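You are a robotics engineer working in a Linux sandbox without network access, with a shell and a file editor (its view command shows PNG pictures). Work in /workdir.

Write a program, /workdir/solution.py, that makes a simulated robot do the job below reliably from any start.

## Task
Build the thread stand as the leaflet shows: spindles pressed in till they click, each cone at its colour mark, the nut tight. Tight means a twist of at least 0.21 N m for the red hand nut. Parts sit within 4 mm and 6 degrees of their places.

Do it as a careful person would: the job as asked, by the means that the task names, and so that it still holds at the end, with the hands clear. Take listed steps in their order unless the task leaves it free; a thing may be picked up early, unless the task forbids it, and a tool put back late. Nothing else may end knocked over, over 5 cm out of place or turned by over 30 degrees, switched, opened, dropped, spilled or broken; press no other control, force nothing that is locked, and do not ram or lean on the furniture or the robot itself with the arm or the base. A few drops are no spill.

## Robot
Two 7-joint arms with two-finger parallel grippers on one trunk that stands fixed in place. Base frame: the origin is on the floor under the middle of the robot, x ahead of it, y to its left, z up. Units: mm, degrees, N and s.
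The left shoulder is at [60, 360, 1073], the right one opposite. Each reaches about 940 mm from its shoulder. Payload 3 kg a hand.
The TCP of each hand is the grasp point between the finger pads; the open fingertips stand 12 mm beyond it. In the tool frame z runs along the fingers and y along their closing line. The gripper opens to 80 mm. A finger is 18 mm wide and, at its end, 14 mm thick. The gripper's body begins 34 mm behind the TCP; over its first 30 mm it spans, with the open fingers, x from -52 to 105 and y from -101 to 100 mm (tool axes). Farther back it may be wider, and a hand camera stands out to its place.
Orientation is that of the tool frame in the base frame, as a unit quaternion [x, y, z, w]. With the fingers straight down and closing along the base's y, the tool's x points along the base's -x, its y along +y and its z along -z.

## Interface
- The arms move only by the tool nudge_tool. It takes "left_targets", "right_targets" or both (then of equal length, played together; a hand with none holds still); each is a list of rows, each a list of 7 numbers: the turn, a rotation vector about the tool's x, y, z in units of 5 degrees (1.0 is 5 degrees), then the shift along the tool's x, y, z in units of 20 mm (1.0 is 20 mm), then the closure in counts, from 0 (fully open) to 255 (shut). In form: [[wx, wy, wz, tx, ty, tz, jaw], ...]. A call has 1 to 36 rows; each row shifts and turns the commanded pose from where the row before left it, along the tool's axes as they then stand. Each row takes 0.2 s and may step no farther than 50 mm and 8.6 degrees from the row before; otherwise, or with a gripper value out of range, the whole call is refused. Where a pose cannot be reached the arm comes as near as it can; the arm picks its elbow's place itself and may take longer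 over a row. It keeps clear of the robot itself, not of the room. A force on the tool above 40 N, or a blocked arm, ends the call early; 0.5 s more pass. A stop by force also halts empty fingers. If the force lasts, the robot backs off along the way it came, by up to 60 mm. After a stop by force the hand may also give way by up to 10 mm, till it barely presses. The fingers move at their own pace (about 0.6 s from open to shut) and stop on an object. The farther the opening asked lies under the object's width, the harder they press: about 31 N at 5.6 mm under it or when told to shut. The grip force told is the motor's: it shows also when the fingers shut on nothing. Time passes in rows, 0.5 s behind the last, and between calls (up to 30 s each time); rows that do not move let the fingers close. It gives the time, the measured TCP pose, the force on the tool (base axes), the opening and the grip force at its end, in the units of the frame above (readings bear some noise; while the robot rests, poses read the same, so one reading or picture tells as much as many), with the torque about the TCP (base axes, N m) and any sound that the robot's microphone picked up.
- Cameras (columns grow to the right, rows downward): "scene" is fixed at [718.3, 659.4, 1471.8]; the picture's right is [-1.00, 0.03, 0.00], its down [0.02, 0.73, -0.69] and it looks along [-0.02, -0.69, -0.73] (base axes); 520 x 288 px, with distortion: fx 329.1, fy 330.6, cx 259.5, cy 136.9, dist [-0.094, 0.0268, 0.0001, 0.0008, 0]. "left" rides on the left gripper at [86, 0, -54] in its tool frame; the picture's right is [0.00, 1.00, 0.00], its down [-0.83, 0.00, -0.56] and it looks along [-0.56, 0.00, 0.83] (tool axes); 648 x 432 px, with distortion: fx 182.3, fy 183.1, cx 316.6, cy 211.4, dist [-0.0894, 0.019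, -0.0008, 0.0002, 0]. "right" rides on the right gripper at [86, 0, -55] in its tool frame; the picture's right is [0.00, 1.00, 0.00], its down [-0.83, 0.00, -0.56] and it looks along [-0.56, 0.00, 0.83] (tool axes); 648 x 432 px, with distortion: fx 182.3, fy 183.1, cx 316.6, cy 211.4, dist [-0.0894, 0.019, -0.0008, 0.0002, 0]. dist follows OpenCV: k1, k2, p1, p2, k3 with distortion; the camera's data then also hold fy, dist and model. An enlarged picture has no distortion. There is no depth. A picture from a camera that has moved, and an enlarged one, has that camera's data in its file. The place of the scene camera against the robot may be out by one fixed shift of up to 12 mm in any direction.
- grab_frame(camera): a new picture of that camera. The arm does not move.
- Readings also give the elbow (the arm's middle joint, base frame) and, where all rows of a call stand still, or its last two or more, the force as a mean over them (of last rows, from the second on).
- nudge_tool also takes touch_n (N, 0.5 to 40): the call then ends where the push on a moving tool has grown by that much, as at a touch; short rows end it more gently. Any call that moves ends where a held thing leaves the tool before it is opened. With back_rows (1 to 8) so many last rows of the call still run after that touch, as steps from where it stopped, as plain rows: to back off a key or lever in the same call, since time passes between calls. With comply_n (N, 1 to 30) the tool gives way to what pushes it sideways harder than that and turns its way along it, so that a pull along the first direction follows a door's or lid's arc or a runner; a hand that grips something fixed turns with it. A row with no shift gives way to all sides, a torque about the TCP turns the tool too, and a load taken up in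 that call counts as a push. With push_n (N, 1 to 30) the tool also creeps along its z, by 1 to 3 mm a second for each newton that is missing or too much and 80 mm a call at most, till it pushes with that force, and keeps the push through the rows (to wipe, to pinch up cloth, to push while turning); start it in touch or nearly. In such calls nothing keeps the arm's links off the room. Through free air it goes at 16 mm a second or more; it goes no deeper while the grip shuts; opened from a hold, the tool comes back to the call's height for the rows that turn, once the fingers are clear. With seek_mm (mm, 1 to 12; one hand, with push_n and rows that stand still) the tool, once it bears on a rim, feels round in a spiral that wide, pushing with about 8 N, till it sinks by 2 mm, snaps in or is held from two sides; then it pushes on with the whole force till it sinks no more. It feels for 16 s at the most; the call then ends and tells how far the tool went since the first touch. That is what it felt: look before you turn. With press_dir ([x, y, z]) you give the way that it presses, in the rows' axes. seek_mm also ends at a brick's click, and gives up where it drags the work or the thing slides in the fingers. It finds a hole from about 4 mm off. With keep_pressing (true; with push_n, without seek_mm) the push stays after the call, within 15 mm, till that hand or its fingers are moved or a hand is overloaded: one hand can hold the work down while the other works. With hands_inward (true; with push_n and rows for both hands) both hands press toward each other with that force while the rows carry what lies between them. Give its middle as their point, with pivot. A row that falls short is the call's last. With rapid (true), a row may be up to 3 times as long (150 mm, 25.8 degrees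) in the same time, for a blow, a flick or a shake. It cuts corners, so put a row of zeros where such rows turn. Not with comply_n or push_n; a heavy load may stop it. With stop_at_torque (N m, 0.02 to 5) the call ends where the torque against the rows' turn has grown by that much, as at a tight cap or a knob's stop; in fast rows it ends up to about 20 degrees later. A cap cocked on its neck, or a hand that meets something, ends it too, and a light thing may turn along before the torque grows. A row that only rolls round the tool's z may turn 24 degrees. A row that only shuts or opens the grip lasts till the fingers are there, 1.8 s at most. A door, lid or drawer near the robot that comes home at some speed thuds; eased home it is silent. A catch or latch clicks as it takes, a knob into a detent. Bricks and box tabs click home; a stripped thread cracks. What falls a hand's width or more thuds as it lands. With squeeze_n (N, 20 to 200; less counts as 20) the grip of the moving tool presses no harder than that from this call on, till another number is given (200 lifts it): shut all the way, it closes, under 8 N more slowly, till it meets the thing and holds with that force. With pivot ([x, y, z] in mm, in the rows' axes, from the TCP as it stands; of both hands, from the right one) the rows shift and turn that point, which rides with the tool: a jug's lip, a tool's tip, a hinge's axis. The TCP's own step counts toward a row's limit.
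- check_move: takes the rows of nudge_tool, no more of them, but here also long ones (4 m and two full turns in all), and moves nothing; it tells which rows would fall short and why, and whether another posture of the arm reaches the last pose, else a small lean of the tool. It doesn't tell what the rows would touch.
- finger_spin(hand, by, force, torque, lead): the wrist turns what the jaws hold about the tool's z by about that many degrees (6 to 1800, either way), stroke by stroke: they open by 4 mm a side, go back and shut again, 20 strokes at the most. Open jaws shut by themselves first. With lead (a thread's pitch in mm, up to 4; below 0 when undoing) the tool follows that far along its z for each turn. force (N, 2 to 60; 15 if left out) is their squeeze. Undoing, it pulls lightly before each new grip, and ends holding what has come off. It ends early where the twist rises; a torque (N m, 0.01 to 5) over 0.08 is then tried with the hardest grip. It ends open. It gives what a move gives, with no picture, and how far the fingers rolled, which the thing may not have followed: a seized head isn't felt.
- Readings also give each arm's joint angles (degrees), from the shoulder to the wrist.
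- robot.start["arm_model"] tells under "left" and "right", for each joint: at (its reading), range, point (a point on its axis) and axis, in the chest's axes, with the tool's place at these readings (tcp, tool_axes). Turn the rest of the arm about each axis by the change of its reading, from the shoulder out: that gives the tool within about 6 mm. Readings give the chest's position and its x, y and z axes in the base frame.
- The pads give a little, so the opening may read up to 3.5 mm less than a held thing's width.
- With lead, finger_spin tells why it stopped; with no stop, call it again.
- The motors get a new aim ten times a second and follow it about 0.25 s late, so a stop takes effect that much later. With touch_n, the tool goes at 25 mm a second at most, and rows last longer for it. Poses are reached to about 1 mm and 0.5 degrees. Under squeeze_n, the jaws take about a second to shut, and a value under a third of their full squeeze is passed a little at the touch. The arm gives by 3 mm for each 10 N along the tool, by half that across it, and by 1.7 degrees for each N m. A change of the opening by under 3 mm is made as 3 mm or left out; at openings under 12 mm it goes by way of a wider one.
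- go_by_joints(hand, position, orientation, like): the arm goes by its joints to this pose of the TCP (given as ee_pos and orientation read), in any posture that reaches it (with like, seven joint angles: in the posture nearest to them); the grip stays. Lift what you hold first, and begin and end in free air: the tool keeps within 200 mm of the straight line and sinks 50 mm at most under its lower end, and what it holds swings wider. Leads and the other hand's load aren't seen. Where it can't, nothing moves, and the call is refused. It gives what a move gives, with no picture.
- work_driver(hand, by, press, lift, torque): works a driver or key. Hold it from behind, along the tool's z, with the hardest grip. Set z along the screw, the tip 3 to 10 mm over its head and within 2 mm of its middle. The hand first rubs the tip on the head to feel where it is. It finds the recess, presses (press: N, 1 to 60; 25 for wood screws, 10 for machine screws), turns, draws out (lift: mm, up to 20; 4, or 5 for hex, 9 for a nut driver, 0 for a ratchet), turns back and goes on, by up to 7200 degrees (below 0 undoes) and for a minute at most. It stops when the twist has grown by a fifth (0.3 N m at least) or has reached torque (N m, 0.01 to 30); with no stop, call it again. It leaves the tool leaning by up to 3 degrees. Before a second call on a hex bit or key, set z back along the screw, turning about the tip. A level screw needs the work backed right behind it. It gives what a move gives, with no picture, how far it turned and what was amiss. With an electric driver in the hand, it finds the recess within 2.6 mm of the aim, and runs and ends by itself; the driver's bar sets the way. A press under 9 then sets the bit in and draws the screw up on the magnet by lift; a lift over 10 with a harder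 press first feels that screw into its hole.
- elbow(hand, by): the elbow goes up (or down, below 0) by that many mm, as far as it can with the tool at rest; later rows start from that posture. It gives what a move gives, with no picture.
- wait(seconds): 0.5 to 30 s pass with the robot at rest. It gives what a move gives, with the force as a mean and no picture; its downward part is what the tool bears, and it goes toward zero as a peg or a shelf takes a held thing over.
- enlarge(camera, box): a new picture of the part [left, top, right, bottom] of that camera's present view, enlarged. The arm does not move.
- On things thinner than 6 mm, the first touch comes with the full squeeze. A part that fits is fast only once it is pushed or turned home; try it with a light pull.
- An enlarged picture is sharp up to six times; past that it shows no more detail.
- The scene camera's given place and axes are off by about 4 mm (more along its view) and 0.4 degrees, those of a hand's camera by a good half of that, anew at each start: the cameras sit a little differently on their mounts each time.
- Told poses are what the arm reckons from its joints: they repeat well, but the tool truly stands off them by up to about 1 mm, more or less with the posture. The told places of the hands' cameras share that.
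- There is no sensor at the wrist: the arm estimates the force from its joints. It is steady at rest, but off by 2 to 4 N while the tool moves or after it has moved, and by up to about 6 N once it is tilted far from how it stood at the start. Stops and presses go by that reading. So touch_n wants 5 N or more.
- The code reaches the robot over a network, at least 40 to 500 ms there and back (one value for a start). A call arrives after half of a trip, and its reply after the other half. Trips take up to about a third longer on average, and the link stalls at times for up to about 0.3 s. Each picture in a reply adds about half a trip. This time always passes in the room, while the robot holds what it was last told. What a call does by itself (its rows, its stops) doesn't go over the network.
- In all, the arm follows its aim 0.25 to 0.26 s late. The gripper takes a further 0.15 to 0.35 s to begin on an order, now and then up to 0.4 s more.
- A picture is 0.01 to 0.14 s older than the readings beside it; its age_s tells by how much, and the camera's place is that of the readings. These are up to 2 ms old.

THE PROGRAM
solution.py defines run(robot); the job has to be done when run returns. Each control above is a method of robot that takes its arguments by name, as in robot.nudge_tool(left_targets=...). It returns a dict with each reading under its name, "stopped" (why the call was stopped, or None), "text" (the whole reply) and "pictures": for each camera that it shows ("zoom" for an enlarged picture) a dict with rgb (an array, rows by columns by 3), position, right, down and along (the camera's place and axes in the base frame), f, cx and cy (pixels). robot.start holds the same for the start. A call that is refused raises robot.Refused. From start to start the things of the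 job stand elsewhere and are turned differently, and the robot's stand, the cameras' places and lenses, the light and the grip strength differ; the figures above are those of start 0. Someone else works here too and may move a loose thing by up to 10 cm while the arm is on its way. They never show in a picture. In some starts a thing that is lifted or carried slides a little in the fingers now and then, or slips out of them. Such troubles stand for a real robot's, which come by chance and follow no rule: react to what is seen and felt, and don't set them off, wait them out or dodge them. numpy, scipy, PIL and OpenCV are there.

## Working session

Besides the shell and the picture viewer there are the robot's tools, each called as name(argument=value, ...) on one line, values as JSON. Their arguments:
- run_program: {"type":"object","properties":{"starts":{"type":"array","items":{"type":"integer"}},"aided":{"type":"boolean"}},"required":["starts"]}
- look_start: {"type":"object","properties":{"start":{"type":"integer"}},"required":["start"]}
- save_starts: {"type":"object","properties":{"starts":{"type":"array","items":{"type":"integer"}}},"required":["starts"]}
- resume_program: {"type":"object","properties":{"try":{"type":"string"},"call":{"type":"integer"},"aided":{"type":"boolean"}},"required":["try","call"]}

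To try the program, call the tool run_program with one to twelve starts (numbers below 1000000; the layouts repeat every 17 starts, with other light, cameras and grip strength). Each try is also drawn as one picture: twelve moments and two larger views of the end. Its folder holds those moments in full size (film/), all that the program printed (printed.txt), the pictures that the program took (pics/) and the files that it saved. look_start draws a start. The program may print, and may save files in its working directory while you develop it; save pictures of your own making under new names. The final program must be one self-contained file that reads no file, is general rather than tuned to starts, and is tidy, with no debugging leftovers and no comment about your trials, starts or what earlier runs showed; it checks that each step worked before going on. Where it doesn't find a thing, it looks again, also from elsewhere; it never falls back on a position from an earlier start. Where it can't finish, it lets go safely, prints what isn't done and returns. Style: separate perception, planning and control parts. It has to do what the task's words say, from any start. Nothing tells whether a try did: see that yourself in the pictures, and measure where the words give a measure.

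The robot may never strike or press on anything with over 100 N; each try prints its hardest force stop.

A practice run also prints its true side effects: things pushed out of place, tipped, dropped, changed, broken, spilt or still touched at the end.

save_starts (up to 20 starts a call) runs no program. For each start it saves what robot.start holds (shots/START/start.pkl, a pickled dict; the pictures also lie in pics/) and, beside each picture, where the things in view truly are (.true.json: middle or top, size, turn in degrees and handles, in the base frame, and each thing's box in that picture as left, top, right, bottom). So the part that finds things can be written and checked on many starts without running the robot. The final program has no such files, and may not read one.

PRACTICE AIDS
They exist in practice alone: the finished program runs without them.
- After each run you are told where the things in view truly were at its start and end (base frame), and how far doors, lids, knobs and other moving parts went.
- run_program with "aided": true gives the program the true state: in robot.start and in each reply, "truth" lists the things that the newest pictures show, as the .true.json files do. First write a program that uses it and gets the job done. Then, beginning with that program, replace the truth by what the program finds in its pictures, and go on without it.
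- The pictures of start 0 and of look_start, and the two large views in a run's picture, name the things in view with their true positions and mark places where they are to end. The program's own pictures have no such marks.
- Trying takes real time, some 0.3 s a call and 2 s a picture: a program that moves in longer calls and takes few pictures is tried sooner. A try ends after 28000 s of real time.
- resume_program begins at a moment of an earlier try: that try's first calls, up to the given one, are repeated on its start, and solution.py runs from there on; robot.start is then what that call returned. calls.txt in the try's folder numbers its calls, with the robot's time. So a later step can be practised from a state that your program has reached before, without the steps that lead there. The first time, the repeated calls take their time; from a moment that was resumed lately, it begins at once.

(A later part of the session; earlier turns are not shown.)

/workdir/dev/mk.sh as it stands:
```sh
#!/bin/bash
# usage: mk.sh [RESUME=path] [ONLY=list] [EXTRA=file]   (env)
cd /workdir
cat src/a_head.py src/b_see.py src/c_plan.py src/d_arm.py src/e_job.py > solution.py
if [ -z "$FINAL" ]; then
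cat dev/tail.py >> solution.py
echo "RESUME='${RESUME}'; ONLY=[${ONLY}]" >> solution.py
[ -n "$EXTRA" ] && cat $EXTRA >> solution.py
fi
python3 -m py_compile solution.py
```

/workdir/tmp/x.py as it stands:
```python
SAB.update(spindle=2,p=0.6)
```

```bash
cd /workdir && cat src/b_see.py
```

```text
# ================================================================== perception
def step_up(value, width=0.05):
    return 0.5 + 0.5 * np.tanh(value / (2 * width))


def near_hue(tones, a, b, spread_a, spread_b):
    return np.exp(-((tones[..., 1] - a) / spread_a) ** 2 - ((tones[..., 2] - b) / spread_b) ** 2)


# Tones are log brightness, log red/green and log green/blue, each less that of the table top.
SHADES = {
    "wood": lambda t: near_hue(t, 0.01, 0.02, 0.09, 0.16),
    "grey": lambda t: near_hue(t, -0.21, -0.34, 0.11, 0.14),
    "green": lambda t: near_hue(t, -0.41, -0.24, 0.11, 0.14),
    "red": lambda t: step_up(t[..., 1] - 0.28),
    "blue": lambda t: step_up(-0.62 - t[..., 2]),
    "yellow": lambda t: step_up(t[..., 2] - 0.28) * step_up(0.25 - t[..., 1]),
    "white": lambda t: near_hue(t, -0.19, -0.28, 0.12, 0.16) * step_up(t[..., 0] - 0.05),
    "black": lambda t: SHADES["grey"](t) * step_up(-0.05 - t[..., 0]),
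    "light": lambda t: near_hue(t, -0.19, -0.31, 0.12, 0.16) * step_up(t[..., 0] + 0.2),
    "glare": lambda t: SHADES["paper"](t) * step_up(t[..., 0] - 0.45),
    "metal": lambda t: np.maximum(near_hue(t, -0.19, -0.31, 0.14, 0.18) * step_up(t[..., 0] + 0.45),
                                  SHADES["glare"](t)),
    "steel": lambda t: near_hue(t, -0.2 - 0.06 * t[..., 0], -0.3, 0.09, 0.2),
    "paper": lambda t: step_up(-0.12 - t[..., 2]),
    "bright": lambda t: np.clip(t[..., 0], -1.0, 0.6),
}


class View:
    """One picture, with the means to look up points of the room in it."""

    def __init__(self, picture, origin, axes, wood=0.0):
        self.origin, self.axes = np.asarray(origin, float), axes
        self.focal = np.array([picture["f"], picture.get("fy", picture["f"])])
        self.middle = np.array([picture["cx"], picture["cy"]])
        self.dist = picture.get("dist")
        logs = np.log(cv2.GaussianBlur(picture["rgb"].astype(np.float32), (0, 0), 0.6) + 4)
        tones = np.dstack([logs.mean(2), logs[..., 0] - logs[..., 1], logs[..., 1] - logs[..., 2]])
        self.tones = (tones - wood).astype(np.float32)

    def project(self, points):
        """The pixels at which points appear."""
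        local = (np.asarray(points, float) - self.origin) @ self.axes.T
        x, y = (local[..., i] / np.maximum(local[..., 2], 1.0) for i in (0, 1))
        if self.dist is not None:
            k1, k2, p1, p2 = self.dist[:4]
            r2 = x * x + y * y
            k = 1 + k1 * r2 + k2 * r2 * r2
            x, y = (x * k + 2 * p1 * x * y + p2 * (r2 + 2 * x * x),
                    y * k + 2 * p2 * x * y + p1 * (r2 + 2 * y * y))
        return np.stack([x, y], -1) * self.focal + self.middle

    def sample(self, points):
        pixels = np.clip(self.project(points), -9999, 9999).astype(np.float32)
        tones = cv2.remap(self.tones, pixels.reshape(-1, pixels.shape[-2], 2), None,
                          cv2.INTER_LINEAR, borderMode=cv2.BORDER_REPLICATE)
        return tones.reshape(*pixels.shape[:-1], 3)

    def shows(self, points, slope=1.25):
        """Whether the points are in the picture, above the hand's body and not too far aside."""
        local = (np.asarray(points, float) - self.origin) @ self.axes.T
        pixels, size = self.project(points), np.array(self.tones.shape[1::-1])
        inside = ((pixels > 2) & (pixels < size - 3)).all(-1)
        return inside & (local[..., 1] < 0.72 * local[..., 2]) & (
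            np.hypot(local[..., 0], local[..., 1]) < slope * local[..., 2])

    def beside_fingers(self, points):
        """Whether the points are off the parts of the picture that the wide open fingers take up."""
        local = (points - self.origin) @ self.axes.T
        return (local[..., 1] < 0.22 * local[..., 2]) | (np.abs(local[..., 0]) < 0.33 * local[..., 2])

    def pixel_size(self, point):
        return float((point - self.origin) @ self.axes[2] / self.focal[0])


def level_grid(area, height, pitch):
    xs, ys = np.arange(area[0], area[1], pitch), np.arange(area[2], area[3], pitch)
    return np.stack(np.meshgrid(xs, ys, [height], indexing="ij"), -1)[:, :, 0]


def table_tone(view):
    points = level_grid((540, 900, view.origin[1] - 250, view.origin[1] + 250), TABLE, 5.0)
    return np.median(view.sample(points)[view.shows(points)], axis=0)


def find_mount(picture, opening):
    """The camera's true place and axes in the tool frame, from the seams of the finger pads."""
    t, points, normals = np.linspace(-5.5, 5.5, 12), [], []
    for side in (1, -1):
        points += [(8.35, side * (opening / 2 + 9.9), s + 2.5) for s in t]
        points += [(s, side * (opening / 2 + 8.42), -5.7) for s in t]
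        normals += [(0, side, 0)] * 2 * len(t)
    points, normals = np.array(points), np.array(normals)
    view, best = View(picture, np.zeros(3), CAMERA_AXES), np.zeros(4)
    for span, count, gap in ((9.0, 19, 1.0), (1.2, 7, 0.5), (0.4, 5, 0.3), (0.15, 5, 0.25)):
        shifts = np.linspace(-span, span, count)
        rolls = np.linspace(-span, span, 5) * 0.6 if span < 2 else [0.0]
        grid = best + np.array(list(itertools.product(shifts, shifts, shifts, rolls)))
        unroll = Rotation.from_rotvec(-np.radians(grid[:, 3:]) * CAMERA_AXES[2]).as_matrix()
        seen = np.einsum("gij,gnj->gni", unroll,
                         points - CAMERA_PLACE - (grid[:, :3] @ CAMERA_AXES)[:, None])
        rise = (view.sample(seen + gap * normals) - view.sample(seen - gap * normals))[..., 0]
        scores = (np.minimum(rise, 0.8) if gap > 0.4 else rise).mean(1)
        best = grid[scores.argmax()]
    if scores.max() < 0.4:
        return None
    roll = Rotation.from_rotvec(np.radians(best[3]) * CAMERA_AXES[2])
    return CAMERA_PLACE + best[:3] @ CAMERA_AXES, roll.apply(CAMERA_AXES)


# An outline is an array of rows: point, normal, and the sign of the step in brightness
# along the normal (0 where any change of tone will do).
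def circle(radius, z, sign=0, x=0.0, y=0.0, count=40):
    normals = heading_fan(count)
    return np.c_[normals * radius + (x, y, z), normals, np.full(count, sign)]


def heading_fan(count):
    angles = np.arange(count) * 2 * np.pi / count
    return np.c_[np.cos(angles), np.sin(angles), np.zeros(count)]


def rectangle(half_x, half_y, z, sign=0, x=0.0, y=0.0, count=8):
    rows = []
    for side, t in itertools.product((1, -1), np.linspace(-0.8, 0.8, count)):
        rows.append((x + side * half_x, y + t * half_y, z, side, 0, 0, sign))
        rows.append((x + t * half_x, y + side * half_y, z, 0, side, 0, sign))
    return np.array(rows)


def flanks(kind, start, end, count, radius=None):
    """Both sides of a fallen part, between two distances from its foot."""
    return np.array([(s - HEIGHT[kind] / 2, side * (radius or radius_at(kind, s)), radius_at(kind, s),
                      0, side, 0, 0) for s in np.linspace(start, end, count) for side in (1, -1)])


def rim(kind, s, count, radius=None):
    """The upper arc of a fallen part at a distance s from its foot."""
    radius, slope = radius or radius_at(kind, s), np.sin(np.radians(TAPERS[kind][1]))
    return np.array([(s - HEIGHT[kind] / 2 + slope * radius * np.cos(angle), radius * np.sin(angle),
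                      radius_at(kind, s) + radius * np.cos(angle), 1, 0, 0, 0)
                     for angle in np.linspace(-0.9, 0.9, count)])


def silhouette(kind, tilt, distance):
    """The edge of a tilted round part about its middle, from straight above, and its bore if that shows."""
    ends = [circle(radius_at(kind, s), s - HEIGHT[kind] / 2)[:, :3] for s in (0, HEIGHT[kind])]
    bore = circle(4.5 if kind == "nut" else 5.6, HEIGHT[kind] / 2 * np.sign(90 - tilt), count=20)
    turn = Rotation.from_euler("y", -tilt, degrees=True)
    ends, bore[:, :3] = turn.apply(np.vstack(ends)), turn.apply(bore[:, :3])
    hull = cv2.convexHull((ends[:, :2] / (1 - ends[:, 2:] / distance)).astype(np.float32))[:, 0]
    lengths = np.cumsum(np.linalg.norm(hull - np.roll(hull, 1, axis=0), axis=1))
    x, y = (np.interp(np.arange(50) * lengths[-1] / 50, lengths, xy, period=lengths[-1]) for xy in hull.T)
    normals = np.c_[np.roll(y, -1) - np.roll(y, 1), np.roll(x, 1) - np.roll(x, -1)]
    edge = np.c_[x, y, 0 * x, normals / np.linalg.norm(normals, axis=1, keepdims=True), 0 * x, 0 * x]
    return np.vstack([edge, bore]) if abs(90 - tilt) > 35 else edge


def hidden(points, origin, solids):
    """Which points have one of the prisms between them and the camera."""
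    blocked, sight = np.zeros(len(points), bool), origin - points
    for prism, part in itertools.product(solids, (0.3, 0.65, 1.0)):
        climb = np.clip(part * (prism[6] - points[:, 2]) / sight[:, 2], 0, 1)
        blocked |= (climb > 0.004) & (side_distance(points + climb[:, None] * sight, prism) < 1e-9)
    return blocked


MAST_OUTLINE = np.vstack([rectangle(8.0, 8.0, MAST_SHOULDER), rectangle(5.5, 5.5, MAST_TENON),
                          circle(2.6, 213.0, count=24)])
ROD_TOPS = {"spindle": circle(4.5, 100.0, -1), "mast": MAST_OUTLINE}
EYELETS = np.vstack([circle(7.0, 12.0, -1, 0.0, y, 16) for y in STATIONS])
OUTLINES = {
    "plate": circle(27.7, 10.0, count=60),
    "holder": np.vstack([circle(13.4, 34.0), circle(5.6, 34.0, 1)]),
    "cone": np.vstack([circle(10.15, 108.0), circle(8.2, 108.0, 1)]),
    "nut": np.vstack([circle(14.8, 16.0), circle(7.5, 16.0), circle(4.5, 16.0, 1)]),
    "seated holder": circle(16.5, 0.0),
    "spindle": np.vstack([circle(5.0, 99.1), circle(4.02, 100.0)]),
    "spindle foot": circle(5.0, 1.0)[np.r_[-9:10]],
    "mast": MAST_OUTLINE,
    "mast foot": np.array([*((8, y, 0, 1, 0, 0, 0) for y in np.linspace(-6, 6, 12)),
                           *((8, 8 * side, z, 0, side, 0, 0) for side in (1, -1)
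                             for z in range(3, 40, 6))]),
    "bar": np.vstack([rectangle(11.0, 140.0, 12.0, count=16), rectangle(5.9, 5.9, 12.0, count=4),
                      EYELETS]),
    "base": np.vstack([rectangle(55.0, 160.0, BASE_TOP - 2, count=20),
                       *(rectangle(6.5, 16.0, BASE_TOP, 0, MARK_X, y, 4) for y in STATIONS)]),
    "boss": np.vstack([circle(11.55, BOSS_TOP), circle(6.45, BOSS_TOP), circle(5.1, BOSS_TOP - 1.3, 1)]),
    "socket": np.vstack([rectangle(14.0, 14.0, SOCKET_TOP), rectangle(8.5, 8.5, SOCKET_TOP - 2, 1)]),
    "fallen spindle": np.vstack([flanks("spindle", 3, 97, 20), rim("spindle", 0, 10, 4.0),
                                 rim("spindle", 100, 10, 4.0)]),
    "fallen holder": np.vstack([flanks("holder", 3, 31, 14), rim("holder", 0, 14), rim("holder", 34, 14)]),
    "fallen cone": np.vstack([flanks("cone", 12, 92, 20), flanks("cone", 103, 107, 3, 10.3),
                              rim("cone", 7, 12, 25.0), rim("cone", 99, 8, 18.0), rim("cone", 108, 6, 10.3)]),
    "fallen mast": np.vstack([flanks("mast", 4, 185, 20), flanks("mast", 191, 198, 4, 5.5),
                              flanks("mast", 202, 211, 4, 4.0), rim("mast", 0, 10)]),
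}


def edge_strength(view, points, normals, signs, gap):
    change = view.sample(points + gap * normals) - view.sample(points - gap * normals)
    any_change = np.sqrt(change[..., 0] ** 2 + 4 * (change[..., 1:] ** 2).sum(-1))
    strength = np.where(signs == 0, any_change, signs * change[..., 0])
    return strength / (np.abs(strength) + 0.15)


def fit_outline(view, outline, place, yaw=0.0, reach=4.0, turn=0.0, rise=0.0):
    """Slides an outline over a view: within reach sideways, turn in yaw and rise in height.

    Returns the place, the yaw and how well edges of the picture bear the outline out (0 to 1).
    """
    outline = outline[view.shows(turned(outline[:, :3], yaw) + place, 2.0)]
    if len(outline) < 12:
        return np.array(place, float), yaw, 0.0
    centre = turned(outline[:, :3].mean(0), yaw) + place
    pixel, sight = view.pixel_size(centre), centre - view.origin
    moves = np.array([[1, 0, 0], [0, 1, 0], sight / sight[2]])
    spans, offset = np.array([reach, reach, rise, turn], float), np.zeros(4)
    count = int(np.clip(reach / max(0.7, pixel), 3, 12))
    counts = np.array([count, count, 3, 3])
    while True:
        step = spans / counts
        grid = offset + np.array(list(itertools.product(
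            *(np.linspace(-s, s, 2 * n + 1) if s else [0.0] for s, n in zip(spans, counts)))))
        spin = Rotation.from_euler("z", yaw + grid[:, 3:], degrees=True).as_matrix()
        points = outline[:, :3] @ spin.swapaxes(1, 2) + (place + grid[:, :3] @ moves)[:, None]
        scores = edge_strength(view, points, outline[:, 3:6] @ spin.swapaxes(1, 2), outline[:, 6],
                               max(0.8 * step[0], 1.3 * pixel)).mean(1)
        offset = grid[scores.argmax()]
        if step[0] < 0.25 * pixel:
            return place + offset[:3] @ moves, yaw + offset[3], float(scores.max())
        spans, counts = step * (1.2, 1.2, 1.5, 1.5), np.array([3, 3, 3, 3])


# A pattern is a list of rings: height, inner radius, outer radius, shade, weight.
def cone_pattern(colour):
    return [(8, 20, 24, colour, 0.25), (40, 17, 20, colour, 0.25), (70, 15, 17, colour, 0.2),
            (98, 12, 15, colour, 0.3), (108, 0, 6, colour, -0.3), (2, 31, 35, colour, -0.2),
            (98, 21, 25, colour, -0.2)]


PATTERNS = {
    "plate": [(10, 9, 25, "black", 1.0), (10, 32, 37, "grey", -0.7), (10, 32, 37, "wood", 0.2)],
    "holder": [(34, 7.5, 11.5, "light", 0.6), (34, 7.5, 11.5, "bright", 0.35),
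               (34, 0, 3.5, "bright", -0.35), (34, 16, 20, "light", -0.4),
               (34, 16, 20, "black", -0.1), (0, 0, 12, "wood", -0.4), (0, 22, 30, "green", -0.5)],
    "nut": [(16, 9, 13, "red", 1.0), (16, 0, 5, "red", -0.3), (8, 21, 27, "red", -1.5),
            (8, 21, 27, "grey", -0.5), (8, 21, 27, "green", -1.0)],
    "spindle": [(100, 0, 3.2, "light", 1.1), (100, 8, 12, "grey", -1.5),
                (100, 8, 12, "green", -1.0)],
    "stray spindle": [(100, 0, 3.2, "light", 0.8), (100, 0, 3.2, "bright", 0.5),
                      (100, 7, 11, "light", -1.2), (100, 7, 11, "bright", -0.3)],
    "stray mast": [(213, 0, 3, "metal", 0.4), (200, 0, 5, "metal", 0.3), (189, 0, 7, "metal", 0.4),
                   (213, 9, 14, "metal", -0.4), (189, 15, 20, "metal", -0.6)],
    **{colour: cone_pattern(colour) for colour in COLOURS},
}


def spot(view, pattern, foot, area, pitch=1.5, least=0.4, spacing=20.0):
    """Places in an area where a round thing standing at height foot fits the picture, best first."""
    margin = pitch * np.ceil(40 / pitch)
    area = np.array(area) + (-margin, margin, -margin, margin)
    total, planes = 0.0, {}
    for z, inner, outer, shade, weight in pattern:
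        if z not in planes:
            planes[z] = view.sample(level_grid(area, foot + z, pitch))
        steps = np.arange(-int(outer / pitch), int(outer / pitch) + 1) * pitch
        radius = np.hypot(*np.meshgrid(steps, steps))
        ring = ((radius >= inner) & (radius <= outer)).astype(np.float32)
        total = total + weight * cv2.filter2D(SHADES[shade](planes[z]), -1, ring / ring.sum())
    grid = level_grid(area, foot, pitch)
< truncated lines 273-277 >
...otal.max() > least and len(found) < 12:
        index = np.unravel_index(total.argmax(), total.shape)
        found.append((grid[index], float(total[index])))
        total[np.hypot(*(grid[..., i] - grid[index][i] for i in (0, 1))) < spacing] = -1
    return found


def shade_map(view, shade, grid, solids=()):
    """How much of a shade each point shows. If any prisms are given, they and the fingers do not count."""
    cover = (SHADES[shade](view.sample(grid)) * view.shows(grid, 1.8)).astype(np.float32)
    if len(solids):
        points = grid[cover > 0.05]
        cover[cover > 0.05] *= view.beside_fingers(points) & ~hidden(points, view.origin, solids)
    return cover


def spot_oblong(view, shade, half_x, half_y, z, area, pitch=3.0, solids=()):
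    """The place, yaw and score of the oblong of a shade that fits best."""
    grid = level_grid(area, TABLE + z, pitch)
    cover = shade_map(view, shade, grid, solids)
    steps = np.arange(-int((half_y + 30) / pitch), int((half_y + 30) / pitch) + 1) * pitch
    cells = np.stack(np.meshgrid(steps, steps, indexing="ij"), -1)
    best = (None, 0.0, -1.0)
    for yaw in range(-90, 90, 3):
        outside = np.maximum(np.abs(cells @ heading(yaw)[:2]) - half_x,
                             np.abs(cells @ heading(yaw + 90)[:2]) - half_y)
        body, edge = outside < -1, (outside > 4) & (outside < 14)
        kernel = (body / body.sum() - edge / edge.sum()).astype(np.float32)
        scores = cv2.filter2D(cover, -1, kernel, borderType=cv2.BORDER_CONSTANT)
        if scores.max() > best[2]:
            index = np.unravel_index(scores.argmax(), scores.shape)
            best = (grid[index] - z * UP, float(yaw), float(scores.max()))
    return best


LEAST_SCORE = {"plate": 0.9, "holder": 0.62, "nut": 0.42, "spindle": 0.8, **dict.fromkeys(COLOURS, 0.58)}
LEAST_QUALITY = {"plate": 0.5, "holder": 0.5, "nut": 0.6, "spindle": 0.5, "cone": 0.64, "base": 0.6}


def extent(thing, sinks):
    """The points that a view must take in for recognising a thing."""
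    points = turned(OUTLINES[thing.kind][:, :3], thing.yaw) + thing.place
    return np.vstack([points - sink * UP for sink in (0, *sinks)])


def thread_colour(view, place):
    """The shade round the tip of a cone; white, which shadows tint, is what is left over."""
    tones = view.sample(circle(14.0, 98.0)[:, :3] + place)
    return next((shade for shade in ("red", "blue", "yellow", "green", "wood")
                 if SHADES[shade](tones).mean() > 0.4), "white")


def recognise(view, thing, reach, sinks=(), behind=(), turn=3.0, least=0.45):
    """The thing as the view shows it within reach of its place, or None.

    It may also stand lower by about one of the sinks, if that fits clearly better.
    Edges that lie behind the given things are left out.
    """
    outline, turn = OUTLINES[thing.kind], turn * (thing.kind in ("bar", "mast"))
    solids = np.vstack([prisms(behind, swell=2.5), prisms([thing] * (thing.kind == "mast"))])
    outline = outline[~hidden(thing.place + turned(outline[:, :3], thing.yaw), view.origin, solids)]
    level = fit_outline(view, outline, thing.place, thing.yaw, reach, turn)
    fits = [fit_outline(view, outline, thing.place - sink * UP, thing.yaw, reach, turn, 7.0)
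            for sink in sinks]
    fits = [fit for fit in fits if abs(fit[0][2] - thing.place[2]) > 2 and fit[2] > level[2] + 0.04]
    place, yaw, quality = max([level, *fits], key=lambda fit: fit[2])
    if thing.kind in ROD_TOPS and quality < 0.62:
        top = view.sample(circle(2.0, HEIGHT[thing.kind])[:, :3] + place)
        quality *= SHADES["steel"](top).mean() > 0.4
    if quality < least or thing.colour not in ("", thread_colour(view, place)):
        return None
    return Thing(thing.kind, place, yaw, thing.colour)


def lookalikes(known, kind):
    """The things that a search for a dropped part must not look at, as prisms."""
    return prisms([thing for thing in known
                   if thing.kind == kind or thing.kind not in ("base", "rack", "plate", "nut")], 4.0)


def spot_standing(view, kind, area, known, footing):
    """The likeliest place in an area for a rod that has come down on its foot, or None.

    For any rod, footing tells the height at which it would rest.
    """
    best, least = None, 0.64
    for ledge in (0.0, RACK_FLOOR, HEIGHT["plate"], BASE_TOP, HEIGHT["rack"], BOSS_TOP):
        for place, _ in spot(view, PATTERNS[f"stray {kind}"], TABLE + ledge, area, least=0.5):
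            ray = place + HEIGHT[kind] * UP - view.origin
            beyond = view.origin + ray[None] * (TABLE - view.origin[2]) / ray[2]
            if (abs(footing(Thing(kind, place)) - place[2]) < 2 and view.beside_fingers(beyond)
                    and not hidden(beyond, view.origin, lookalikes(known, kind))):
                place, yaw, quality = max((fit_outline(view, ROD_TOPS[kind], place, yaw, 3.0, 15.0)
                                           for yaw in (-30, 0, 30)), key=lambda fit: fit[2])
                if quality > least:
                    best, least = Thing(kind, place, yaw), quality
    return best


def dropped_shade(kind, colour):
    return {"plate": "black", "nut": "red"}.get(kind, "metal" if colour in ("", "white") else colour)


def spot_dropped(view, kind, colour, area, known):
    """The likeliest place in an area for a part that has fallen over or tumbled, or None."""
    radius = radius_at(kind, HEIGHT[kind] / 2)
    shade, solids = dropped_shade(kind, colour), lookalikes(known, kind)
    if f"fallen {kind}" in SHAPES:
        place, yaw, score = spot_oblong(view, shade, radius, 0.47 * HEIGHT[kind], radius, area, 2.0, solids)
        return Thing(f"fallen {kind}", place, wrap(yaw + 90, 180), colour) if score > 0.35 else None
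    grid = level_grid(area, TABLE + 9.0, 2.0)
    share = cv2.GaussianBlur(shade_map(view, shade, grid, solids), (0, 0), 0.3 * radius)
    place = grid[np.unravel_index(share.argmax(), share.shape)] - 9.0 * UP
    return Thing(f"tumbled {kind}", place) if share.max() > 0.15 else None


def fits_on_side(view, guess):
    """Yields ways in which a part may lie on its side: quality, thing and points on its surface."""
    kind, length = f"fallen {guess.part}", HEIGHT[guess.part]
    turns = {"holder": range(0, 360, 15), "spindle": [0]}.get(guess.part, [0, 180])
    slides = {"holder": [0], "mast": range(-32, 33, 16)}.get(guess.part, [-16, 0, 16])
    for turn, slide in itertools.product(turns, slides) if kind in SHAPES else ():
        place, yaw, quality = fit_outline(view, OUTLINES[kind], guess.point(slide), guess.yaw + turn,
                                          reach=9.0, turn=6.0)
        thing = Thing(kind, place, wrap(yaw), guess.colour)
        yield quality, thing, [thing.point(along * length, 0.0, 0.8 * HEIGHT[kind])
                               for along in np.linspace(-0.35, 0.35, 15)]


def fits_tumbled(view, guess):
    """The like for a squat part at any tilt."""
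    part, kind = guess.part, f"tumbled {guess.part}"
    for tilt in TILTS.get(part, ()):
        middle = guess.place + UP * (TAPERS[part][0] * np.sin(np.radians(tilt))
                                     + HEIGHT[part] / 2 * abs(np.cos(np.radians(tilt))))
        outline = silhouette(part, tilt, view.origin[2] - middle[2])
        yaws, turn = (range(0, 360, 12), 12.0) if tilt % 180 else ([0], 0.0)
        for reach, rise in ((18.0, 12.0), (3.0, 6.0)):
            middle, yaw, _ = max((fit_outline(view, outline, middle, yaw, reach) for yaw in yaws),
                                 key=lambda fit: fit[2])
            middle, yaw, quality = fit_outline(view, outline, middle, yaw, 3.0, turn, rise)
        yield (quality, Thing(kind, middle - HEIGHT[kind] / 2 * UP, wrap(yaw), tilt=tilt),
               middle + turned(0.75 * outline[:50, :3], yaw))


def recognise_dropped(view, guess):
    """A fallen or tumbled part as a close-up from straight above shows it, or None."""
    fits = (*fits_on_side(view, guess), *fits_tumbled(view, guess))
    quality, thing, surface = max(fits, key=lambda fit: fit[0])
    match = SHADES[dropped_shade(thing.part, thing.colour)](view.sample(surface)).mean()
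    return thing if quality > 0.54 and match > 0.5 else None


def find_round(view, kind, area, foot):
    """The upright parts of a kind in an area, each with a score."""
    found = []
    for colour in COLOURS if kind == "cone" else ("",):
        name = colour or kind
        for place, score in spot(view, PATTERNS[name], foot, area, least=LEAST_SCORE[name]):
            place, _, quality = fit_outline(view, OUTLINES[kind], place)
            if quality >= LEAST_QUALITY[kind]:
                found.append((Thing(kind, place, 0.0, colour), score + quality))
    return found


def find_misplaced(view, seats):
    """The cone, if it has come down on one of these seats."""
    return [cone for seat in seats
            for cone, _ in find_round(view, "cone", around(seat.place, 8), seat.place[2])
            if cone.colour == seat.colour][:1]


def find_bar(view):
    """The bar, as a dark strip that shows at least three of its eyelets."""
    place, yaw, _ = spot_oblong(view, "black", 11.0, 140.0, HEIGHT["bar"], WORK_AREA)
    sides = OUTLINES["bar"][np.abs(OUTLINES["bar"][:, 0]) == 11]
    place, yaw, _ = fit_outline(view, sides, place, yaw, 5.0, 3.0)
    places = place + np.outer(np.arange(-150, 151, 1.5), heading(yaw + 90))
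    rims = turned(EYELETS[:, :3], yaw) + places[:, None]
    strength = edge_strength(view, rims, turned(EYELETS[:, 3:6], yaw), EYELETS[:, 6], 2.0)
    support = np.sort((strength * view.shows(rims, 1.8)).reshape(len(places), 4, -1).mean(2))[:, 1]
    if support.max() < 0.55:
        return []
    place, yaw, quality = fit_outline(view, OUTLINES["bar"], places[support.argmax()], yaw, 3.0, 2.0)
    return [(Thing("bar", place, yaw), quality)]


def find_base(view):
    """The base, turned so that its marks lie at MARK_X, and the station of each colour."""
    place, yaw, _ = spot_oblong(view, "green", 55.0, 160.0, BASE_TOP, WORK_AREA)
    place, yaw, quality = max((fit_outline(view, OUTLINES["base"], place, yaw + turn, 5.0, 3.0)
                               for turn in (0, 180)), key=lambda fit: fit[2])
    base = Thing("base", place, wrap(yaw))
    tones = view.sample([[base.point(MARK_X, station + y, BASE_TOP) for y in (-8, 0, 8)]
                         for station in STATIONS])
    match = {colour: SHADES[colour](tones).mean(1) for colour in COLOURS}
    order = max(itertools.permutations(COLOURS),
                key=lambda order: sum(match[colour][i] for i, colour in enumerate(order)))
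    if quality < LEAST_QUALITY["base"] or sum(match[c][i] for i, c in enumerate(order)) < 2.4:
        return None
    return base, dict(zip(order, STATIONS))


def find_leaflet(view):
    """The leaflet, by its foot: a long line with the table before it and paper behind."""
    leaflet, least = None, 0.6
    for yaw in range(-24, 25, 2):
        grid = level_grid((-130, 130, -450, 450), TABLE, 4.0) @ turned(np.eye(3), yaw) + (970, 0, 0)
        paper = SHADES["paper"](view.sample(grid))
        scores = cv2.blur((paper[3:] - paper[:-3]) * view.shows(grid[3:], 2.2), (105, 1))
        if scores.max() > least:
            row, column = np.unravel_index(scores.argmax(), scores.shape)
            leaflet, least = Thing("leaflet", grid[row + 1, column], yaw), scores.max()
    return leaflet


def find_rack(view, spindles):
    """The rack and the parts in it, from a full row of spindles."""
    for first, last in itertools.combinations(spindles, 2):
        pitch = (last.place - first.place) / 3
        row = [[other for other in spindles if apart(other.place, first.place + i * pitch) < 5]
               for i in range(4)]
        if all(row) and abs(np.linalg.norm(pitch) - RACK_PITCH) < 3:
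            yaw = wrap(bearing(pitch) + 90, 180)
            ends = (first.place - pitch, last.place + pitch)
            end = max(ends, key=lambda end: fit_outline(view, MAST_OUTLINE, end, yaw)[2])
            middle = min(row[1][0].place, row[2][0].place, key=lambda place: apart(place, end))
            return (Thing("rack", middle - RACK_FLOOR * UP, yaw),
                    [Thing("mast", end, yaw), *(near[0] for near in row)])
    return None


def find_parts(view, area, fitted):
    """The loose parts in an area, surest first, less those that are only fitted ones seen askew."""
    def top(thing):
        return view.project(thing.point(z=HEIGHT[thing.kind]))

    kinds = [kind for kind in COUNT if sum(thing.kind == kind for thing in fitted) < COUNT[kind]]
    found = find_bar(view) if "bar" in kinds else []
    for kind in ("spindle", "plate", "holder", "cone", "nut"):
        if kind in kinds:
            found += find_round(view, kind, area, TABLE + RACK_FLOOR * (kind == "spindle"))
    return [thing for thing, _ in sorted(found, key=lambda pair: -pair[1])
            if not any(other.kind == thing.kind and np.linalg.norm(top(other) - top(thing))
                       * view.pixel_size(other.place) < 20 for other in fitted)]


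class Camera:
    """A hand's camera. Its pose on the hand is calibrated from the fingers and from parallax."""

    def __init__(self, robot, side):
        self.robot, self.side, self.wood = robot, side, 0.0
        self.place, self.axes = CAMERA_PLACE, CAMERA_AXES
        self.frame = View(robot.start["pictures"][side], CAMERA_PLACE, CAMERA_AXES)

    def view(self, picture, tcp, tool=None):
        if tool is None:
            tool = np.array([picture[axis] for axis in ("right", "down", "along")]).T @ CAMERA_AXES
        return View(picture, tcp + tool @ self.place, self.axes @ tool.T, self.wood)

    def wide(self, tcp):
        return self.view(self.robot.grab_frame(camera=self.side)["pictures"][self.side], tcp)

    def enlarged(self, box):
        box = [float(edge) for edge in box]
        return self.robot.enlarge(camera=self.side, box=box)["pictures"]["zoom"]

    def close_up(self, points, tcp, tool=None):
        """An enlarged view that takes in these points of the tool frame."""
        pixels, size = self.frame.project(points), np.array(self.frame.tones.shape[1::-1])
        half = np.clip(((np.ptp(pixels, axis=0) / 2 + 16) / (3, 2)).max(), 18, 108) * np.array([3, 2])
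        middle = np.clip((pixels.min(0) + pixels.max(0)) / 2, half, size - half)
        return self.view(self.enlarged([*(middle - half), *(middle + half)]), tcp, tool)

    def calibrate_on_fingers(self, opening):
        mount = find_mount(self.enlarged([205, 215, 429, 364]), opening)
        if mount:
            self.place, self.axes = mount
        return bool(mount)

    def calibrate_on_parallax(self, tool, climb, drift):
        """Corrects the tilt, given how far a fixed thing seemed to drift as the hand climbed."""
        turn = Rotation.from_rotvec(tool.inv().apply(np.cross(UP, drift) / climb))
        self.place, self.axes = turn.apply(self.place), turn.apply(self.axes)
```

```bash
cd /workdir && ONLY=0,1,2,3 EXTRA=tmp/x.py dev/mk.sh && echo ok
```

```text
ok
```

run_program(starts=[63,64,65,66,57,56], aided=true)

```text
start 63: the program ran to its end; ended at 709 s after 330 calls; force stops 0; side effects: none; picture: runs/036_start63/film.png
truly, at the start (base frame, mm): stand base middle [777.0, 8.0, 762.0], turned -93.0 degrees; black cone plate middle [562.0, -176.0, 745.0], turned -93.0 degrees; cone holder middle [662.0, 145.0, 757.0], turned -88.0 degrees; red thread cone middle [646.0, 345.0, 794.0], turned -73.0 degrees; black cone plate middle [583.0, -281.0, 745.0], turned -71.0 degrees; cone holder middle [661.0, 77.0, 757.0], turned -106.0 degrees; white thread cone middle [804.0, 225.0, 794.0], turned -81.0 degrees; black cone plate middle [642.0, -177.0, 745.0], turned -88.0 degrees; cone holder middle [638.0, -35.0, 757.0], turned -71.0 degrees; blue thread cone middle [807.0, 320.0, 794.0], turned -93.0 degrees; black cone plate middle [720.0, -335.0, 745.0], turned -76.0 degrees; cone holder middle [742.0, -192.0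, 757.0], turned -74.0 degrees; yellow thread cone middle [689.0, 258.0, 794.0], turned -90.0 degrees; square mast middle [851.0, -211.0, 851.0], turned -95.0 degrees; thread guide bar middle [556.0, 35.0, 746.0], turned -90.0 degrees; spindle middle [847.0, -256.0, 795.0], turned -95.0 degrees
truly, at the end (base frame, mm): stand base middle [777.0, 8.0, 762.0], turned -93.0 degrees; black cone plate middle [562.0, -176.0, 745.0], turned -93.0 degrees; cone holder middle [660.0, 143.0, 757.0], turned -87.0 degrees; red thread cone middle [646.0, 345.0, 794.0], turned -73.0 degrees; black cone plate middle [583.0, -281.0, 745.0], turned -71.0 degrees; cone holder middle [661.0, 77.0, 757.0], turned -106.0 degrees; white thread cone middle [804.0, 225.0, 794.0], turned -81.0 degrees; black cone plate middle [642.0, -177.0, 745.0], turned -88.0 degrees; cone holder middle [638.0, -35.0, 757.0], turned -71.0 degrees; blue thread cone middle [807.0, 320.0, 794.0], turned -93.0 degrees; black cone plate middle [720.0, -335.0, 745.0], turned -76.0 degrees; cone holder middle [742.0, -192.0, 757.0], turned -74.0 degrees; yellow thread cone middle [689.0, 258.0, 794.0], turned -90.0 degrees; square mast middle [851.0, -211.0, 851.0], turned -95.0 degrees; thread guide bar middle [556.0, 35.0, 746.0], turned -90.0 degrees; spindle middle [779.0, -116.0, 806.0], turned -88.0 degrees

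start 64: the program ran to its end; ended at 766 s after 347 calls; force stops 0; side effects: none; picture: runs/036_start64/film.png
truly, at the start (base frame, mm): stand base middle [785.0, 22.0, 762.0], turned -83.0 degrees; black cone plate middle [597.0, -220.0, 745.0], turned -69.0 degrees; cone holder middle [665.0, 100.0, 757.0], turned -120.0 degrees; red thread cone middle [624.0, 354.0, 794.0], turned -78.0 degrees; black cone plate middle [608.0, -333.0, 745.0], turned -98.0 degrees; cone holder middle [657.0, 21.0, 757.0], turned -86.0 degrees; white thread cone middle [836.0, 232.0, 794.0], turned -87.0 degrees; black cone plate middle [702.0, -195.0, 745.0], turned -84.0 degrees; cone holder middle [650.0, -32.0, 757.0], turned -88.0 degrees; blue thread cone middle [830.0, 329.0, 794.0], turned -79.0 degrees; black cone plate middle [703.0, -318.0, 745.0], turned -65.0 degrees; cone holder middle [636.0, -120.0, 757.0], turned -109.0 degrees; yellow thread cone middle [725.0, 247.0, 794.0], turned -69.0 degrees; square mast middle [827.0, -224.0, 851.0], turned -78.0 degrees; thread guide bar middle [571.0, -28.0, 746.0], turned -84.0 degrees; spindle middle [836.0, -268.0, 795.0], turned -78.0 degrees
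truly, at the end (base frame, mm): stand base middle [785.0, 22.0, 762.0], turned -83.0 degrees; black cone plate middle [597.0, -220.0, 745.0], turned -69.0 degrees; cone holder middle [665.0, 100.0, 757.0], turned -120.0 degrees; red thread cone middle [624.0, 354.0, 794.0], turned -78.0 degrees; black cone plate middle [608.0, -333.0, 745.0], turned -98.0 degrees; cone holder middle [657.0, 21.0, 757.0], turned -86.0 degrees; white thread cone middle [836.0, 232.0, 794.0], turned -87.0 degrees; black cone plate middle [702.0, -195.0, 745.0], turned -84.0 degrees; cone holder middle [650.0, -32.0, 757.0], turned -88.0 degrees; blue thread cone middle [830.0, 329.0, 794.0], turned -79.0 degrees; black cone plate middle [703.0, -318.0, 745.0], turned -65.0 degrees; cone holder middle [636.0, -120.0, 757.0], turned -109.0 degrees; yellow thread cone middle [731.0, 401.0, 794.0], turned -53.0 degrees; square mast middle [827.0, -223.0, 851.0], turned -74.0 degrees; thread guide bar middle [571.0, -28.0, 746.0], turned -84.0 degrees; spindle middle [800.0, -29.0, 806.0], turned -77.0 degrees

start 65: the program ran to its end; ended at 643 s after 233 calls; force stops 0; side effects: none; picture: runs/036_start65/film.png
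truly, at the start (base frame, mm): stand base middle [793.0, 6.0, 762.0], turned -102.0 degrees; black cone plate middle [650.0, -215.0, 745.0], turned -82.0 degrees; cone holder middle [622.0, 119.0, 757.0], turned -107.0 degrees; red thread cone middle [581.0, 308.0, 794.0], turned -101.0 degrees; black cone plate middle [634.0, -303.0, 745.0], turned -99.0 degrees; cone holder middle [632.0, 52.0, 757.0], turned -82.0 degrees; white thread cone middle [791.0, 246.0, 794.0], turned -113.0 degrees; black cone plate middle [730.0, -210.0, 745.0], turned -90.0 degrees; cone holder middle [672.0, -34.0, 757.0], turned -85.0 degrees; blue thread cone middle [701.0, 354.0, 794.0], turned -90.0 degrees; black cone plate middle [731.0, -339.0, 745.0], turned -86.0 degrees; cone holder middle [660.0, -90.0, 757.0], turned -72.0 degrees; yellow thread cone middle [705.0, 223.0, 794.0], turned -78.0 degrees; square mast middle [893.0, -218.0, 851.0], turned -112.0 degrees; thread guide bar middle [565.0, -35.0, 746.0], turned -92.0 degrees; spindle middle [876.0, -260.0, 795.0], turned -112.0 degrees
truly, at the end (base frame, mm): stand base middle [793.0, 6.0, 762.0], turned -102.0 degrees; black cone plate middle [650.0, -215.0, 745.0], turned -82.0 degrees; cone holder middle [622.0, 119.0, 757.0], turned -107.0 degrees; red thread cone middle [581.0, 308.0, 794.0], turned -101.0 degrees; black cone plate middle [634.0, -303.0, 745.0], turned -99.0 degrees; cone holder middle [632.0, 52.0, 757.0], turned -82.0 degrees; white thread cone middle [791.0, 246.0, 794.0], turned -113.0 degrees; black cone plate middle [730.0, -210.0, 745.0], turned -90.0 degrees; cone holder middle [672.0, -34.0, 757.0], turned -85.0 degrees; blue thread cone middle [701.0, 354.0, 794.0], turned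 -90.0 degrees; black cone plate middle [731.0, -339.0, 745.0], turned -86.0 degrees; cone holder middle [660.0, -90.0, 757.0], turned -72.0 degrees; yellow thread cone middle [705.0, 223.0, 794.0], turned -78.0 degrees; square mast middle [571.0, -388.0, 846.0], turned -180.0 degrees; thread guide bar middle [565.0, -35.0, 746.0], turned -92.0 degrees; spindle middle [812.0, 55.0, 806.0], turned -90.0 degrees
LOST no spindle is to be had

start 66: the program ran to its end; ended at 1944 s after 757 calls; force stops 1, the hardest at 41 N; side effects: none; picture: runs/036_start66/film.png
truly, at the start (base frame, mm): stand base middle [761.0, 22.0, 762.0], turned -92.0 degrees; black cone plate middle [577.0, -202.0, 745.0], turned -106.0 degrees; cone holder middle [661.0, 128.0, 757.0], turned -100.0 degrees; red thread cone middle [617.0, 332.0, 794.0], turned -68.0 degrees; black cone plate middle [633.0, -306.0, 745.0], turned -115.0 degrees; cone holder middle [662.0, 54.0, 757.0], turned -91.0 degrees; white thread cone middle [796.0, 241.0, 794.0], turned -89.0 degrees; black cone plate middle [698.0, -217.0, 745.0], turned -111.0 degrees; cone holder middle [664.0, -50.0, 757.0], turned -112.0 degrees; blue thread cone middle [781.0, 327.0, 794.0], turned -125.0 degrees; black cone plate middle [738.0, -315.0, 745.0], turned -90.0 degrees; cone holder middle [650.0, -123.0, 757.0], turned -71.0 degrees; yellow thread cone middle [698.0, 227.0, 794.0], turned -88.0 degrees; square mast middle [850.0, -242.0, 851.0], turned -100.0 degrees; thread guide bar middle [562.0, 65.0, 746.0], turned -96.0 degrees; spindle middle [842.0, -286.0, 795.0], turned -100.0 degrees
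truly, at the end (base frame, mm): stand base middle [761.0, 22.0, 762.0], turned -92.0 degrees; black cone plate middle [577.0, -202.0, 745.0], turned -106.0 degrees; cone holder middle [661.0, 128.0, 757.0], turned -100.0 degrees; red thread cone middle [617.0, 332.0, 794.0], turned -68.0 degrees; black cone plate middle [633.0, -306.0, 745.0], turned -115.0 degrees; cone holder middle [571.0, -400.0, 757.0], turned -96.0 degrees; white thread cone middle [796.0, 241.0, 794.0], turned -89.0 degrees; black cone plate middle [698.0, -217.0, 745.0], turned -111.0 degrees; cone holder middle [664.0, -50.0, 757.0], turned -112.0 degrees; blue thread cone middle [781.0, 327.0, 794.0], turned -125.0 degrees; black cone plate middle [738.0, -315.0, 745.0], turned -90.0 degrees; cone holder middle [650.0, -123.0, 757.0], turned -71.0 degrees; yellow thread cone middle [698.0, 227.0, 794.0], turned -88.0 degrees; square mast middle [850.0, -242.0, 851.0], turned -100.0 degrees; thread guide bar middle [562.0, 65.0, 746.0], turned -96.0 degrees; spindle middle [842.0, -31.0, 751.0], turned -42.0 degrees
LOST no spindle is to be had

start 57: the program ran to its end; ended at 700 s after 313 calls; force stops 1, the hardest at 40 N; side effects: none; picture: runs/036_start57/film.png
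truly, at the start (base frame, mm): stand base middle [800.0, 20.0, 762.0], turned -93.0 degrees; black cone plate middle [607.0, -184.0, 745.0], turned -79.0 degrees; cone holder middle [575.0, 20.0, 757.0], turned -83.0 degrees; red thread cone middle [672.0, 364.0, 794.0], turned -62.0 degrees; black cone plate middle [598.0, -296.0, 745.0], turned -81.0 degrees; cone holder middle [680.0, 64.0, 757.0], turned -74.0 degrees; white thread cone middle [836.0, 250.0, 794.0], turned -61.0 degrees; black cone plate middle [730.0, -216.0, 745.0], turned -115.0 degrees; cone holder middle [669.0, -36.0, 757.0], turned -91.0 degrees; blue thread cone middle [791.0, 355.0, 794.0], turned -74.0 degrees; black cone plate middle [765.0, -331.0, 745.0], turned -121.0 degrees; cone holder middle [671.0, -99.0, 757.0], turned -90.0 degrees; yellow thread cone middle [727.0, 263.0, 794.0], turned -106.0 degrees; square mast middle [854.0, -234.0, 851.0], turned -89.0 degrees; thread guide bar middle [621.0, 8.0, 746.0], turned -90.0 degrees; spindle middle [855.0, -279.0, 795.0], turned -89.0 degrees
truly, at the end (base frame, mm): stand base middle [800.0, 20.0, 762.0], turned -93.0 degrees; black cone plate middle [607.0, -184.0, 745.0], turned -79.0 degrees; cone holder middle [575.0, 20.0, 757.0], turned -83.0 degrees; red thread cone middle [672.0, 364.0, 794.0], turned -62.0 degrees; black cone plate middle [598.0, -296.0, 745.0], turned -81.0 degrees; cone holder middle [680.0, 64.0, 757.0], turned -74.0 degrees; white thread cone middle [836.0, 250.0, 794.0], turned -61.0 degrees; black cone plate middle [730.0, -216.0, 745.0], turned -115.0 degrees; cone holder middle [669.0, -36.0, 757.0], turned -91.0 degrees; blue thread cone middle [791.0, 355.0, 794.0], turned -74.0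 degrees; black cone plate middle [765.0, -331.0, 745.0], turned -121.0 degrees; cone holder middle [671.0, -99.0, 757.0], turned -90.0 degrees; yellow thread cone middle [727.0, 263.0, 794.0], turned -106.0 degrees; square mast middle [572.0, 219.0, 846.0], turned -90.0 degrees; thread guide bar middle [621.0, 8.0, 746.0], turned -90.0 degrees; spindle middle [805.0, -32.0, 806.0], turned -77.0 degrees

start 56: the program ran to its end; ended at 401 s after 190 calls; force stops 0; side effects: none; picture: runs/036_start56/film.png
truly, at the start (base frame, mm): stand base middle [779.0, 26.0, 762.0], turned -89.0 degrees; black cone plate middle [591.0, -207.0, 745.0], turned -108.0 degrees; cone holder middle [637.0, 85.0, 757.0], turned -98.0 degrees; red thread cone middle [712.0, 317.0, 794.0], turned -122.0 degrees; black cone plate middle [611.0, -326.0, 745.0], turned -71.0 degrees; cone holder middle [660.0, 24.0, 757.0], turned -96.0 degrees; white thread cone middle [843.0, 251.0, 794.0], turned -101.0 degrees; black cone plate middle [708.0, -222.0, 745.0], turned -94.0 degrees; cone holder middle [655.0, -45.0, 757.0], turned -83.0 degrees; blue thread cone middle [924.0, 318.0, 794.0], turned -71.0 degrees; black cone plate middle [770.0, -322.0, 745.0], turned -98.0 degrees; cone holder middle [623.0, -127.0, 757.0], turned -105.0 degrees; yellow thread cone middle [697.0, 235.0, 794.0], turned -94.0 degrees; square mast middle [850.0, -264.0, 851.0], turned -83.0 degrees; thread guide bar middle [559.0, 27.0, 746.0], turned -94.0 degrees; spindle middle [855.0, -308.0, 795.0], turned -83.0 degrees
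truly, at the end (base frame, mm): stand base middle [779.0, 26.0, 762.0], turned -89.0 degrees; black cone plate middle [591.0, -207.0, 745.0], turned -108.0 degrees; cone holder middle [637.0, 85.0, 757.0], turned -98.0 degrees; red thread cone middle [712.0, 317.0, 794.0], turned -122.0 degrees; black cone plate middle [611.0, -326.0, 745.0], turned -71.0 degrees; cone holder middle [660.0, 24.0, 757.0], turned -96.0 degrees; white thread cone middle [843.0, 251.0, 794.0], turned -101.0 degrees; black cone plate middle [708.0, -222.0, 745.0], turned -94.0 degrees; cone holder middle [655.0, -45.0, 757.0], turned -83.0 degrees; blue thread cone middle [924.0, 318.0, 794.0], turned -71.0 degrees; black cone plate middle [770.0, -322.0, 745.0], turned -98.0 degrees; cone holder middle [623.0, -127.0, 757.0], turned -105.0 degrees; yellow thread cone middle [697.0, 235.0, 794.0], turned -94.0 degrees; square mast middle [850.0, -264.0, 851.0], turned -83.0 degrees; thread guide bar middle [559.0, 27.0, 746.0], turned -94.0 degrees; spindle middle [789.0, -98.0, 806.0], turned -63.0 degrees
```

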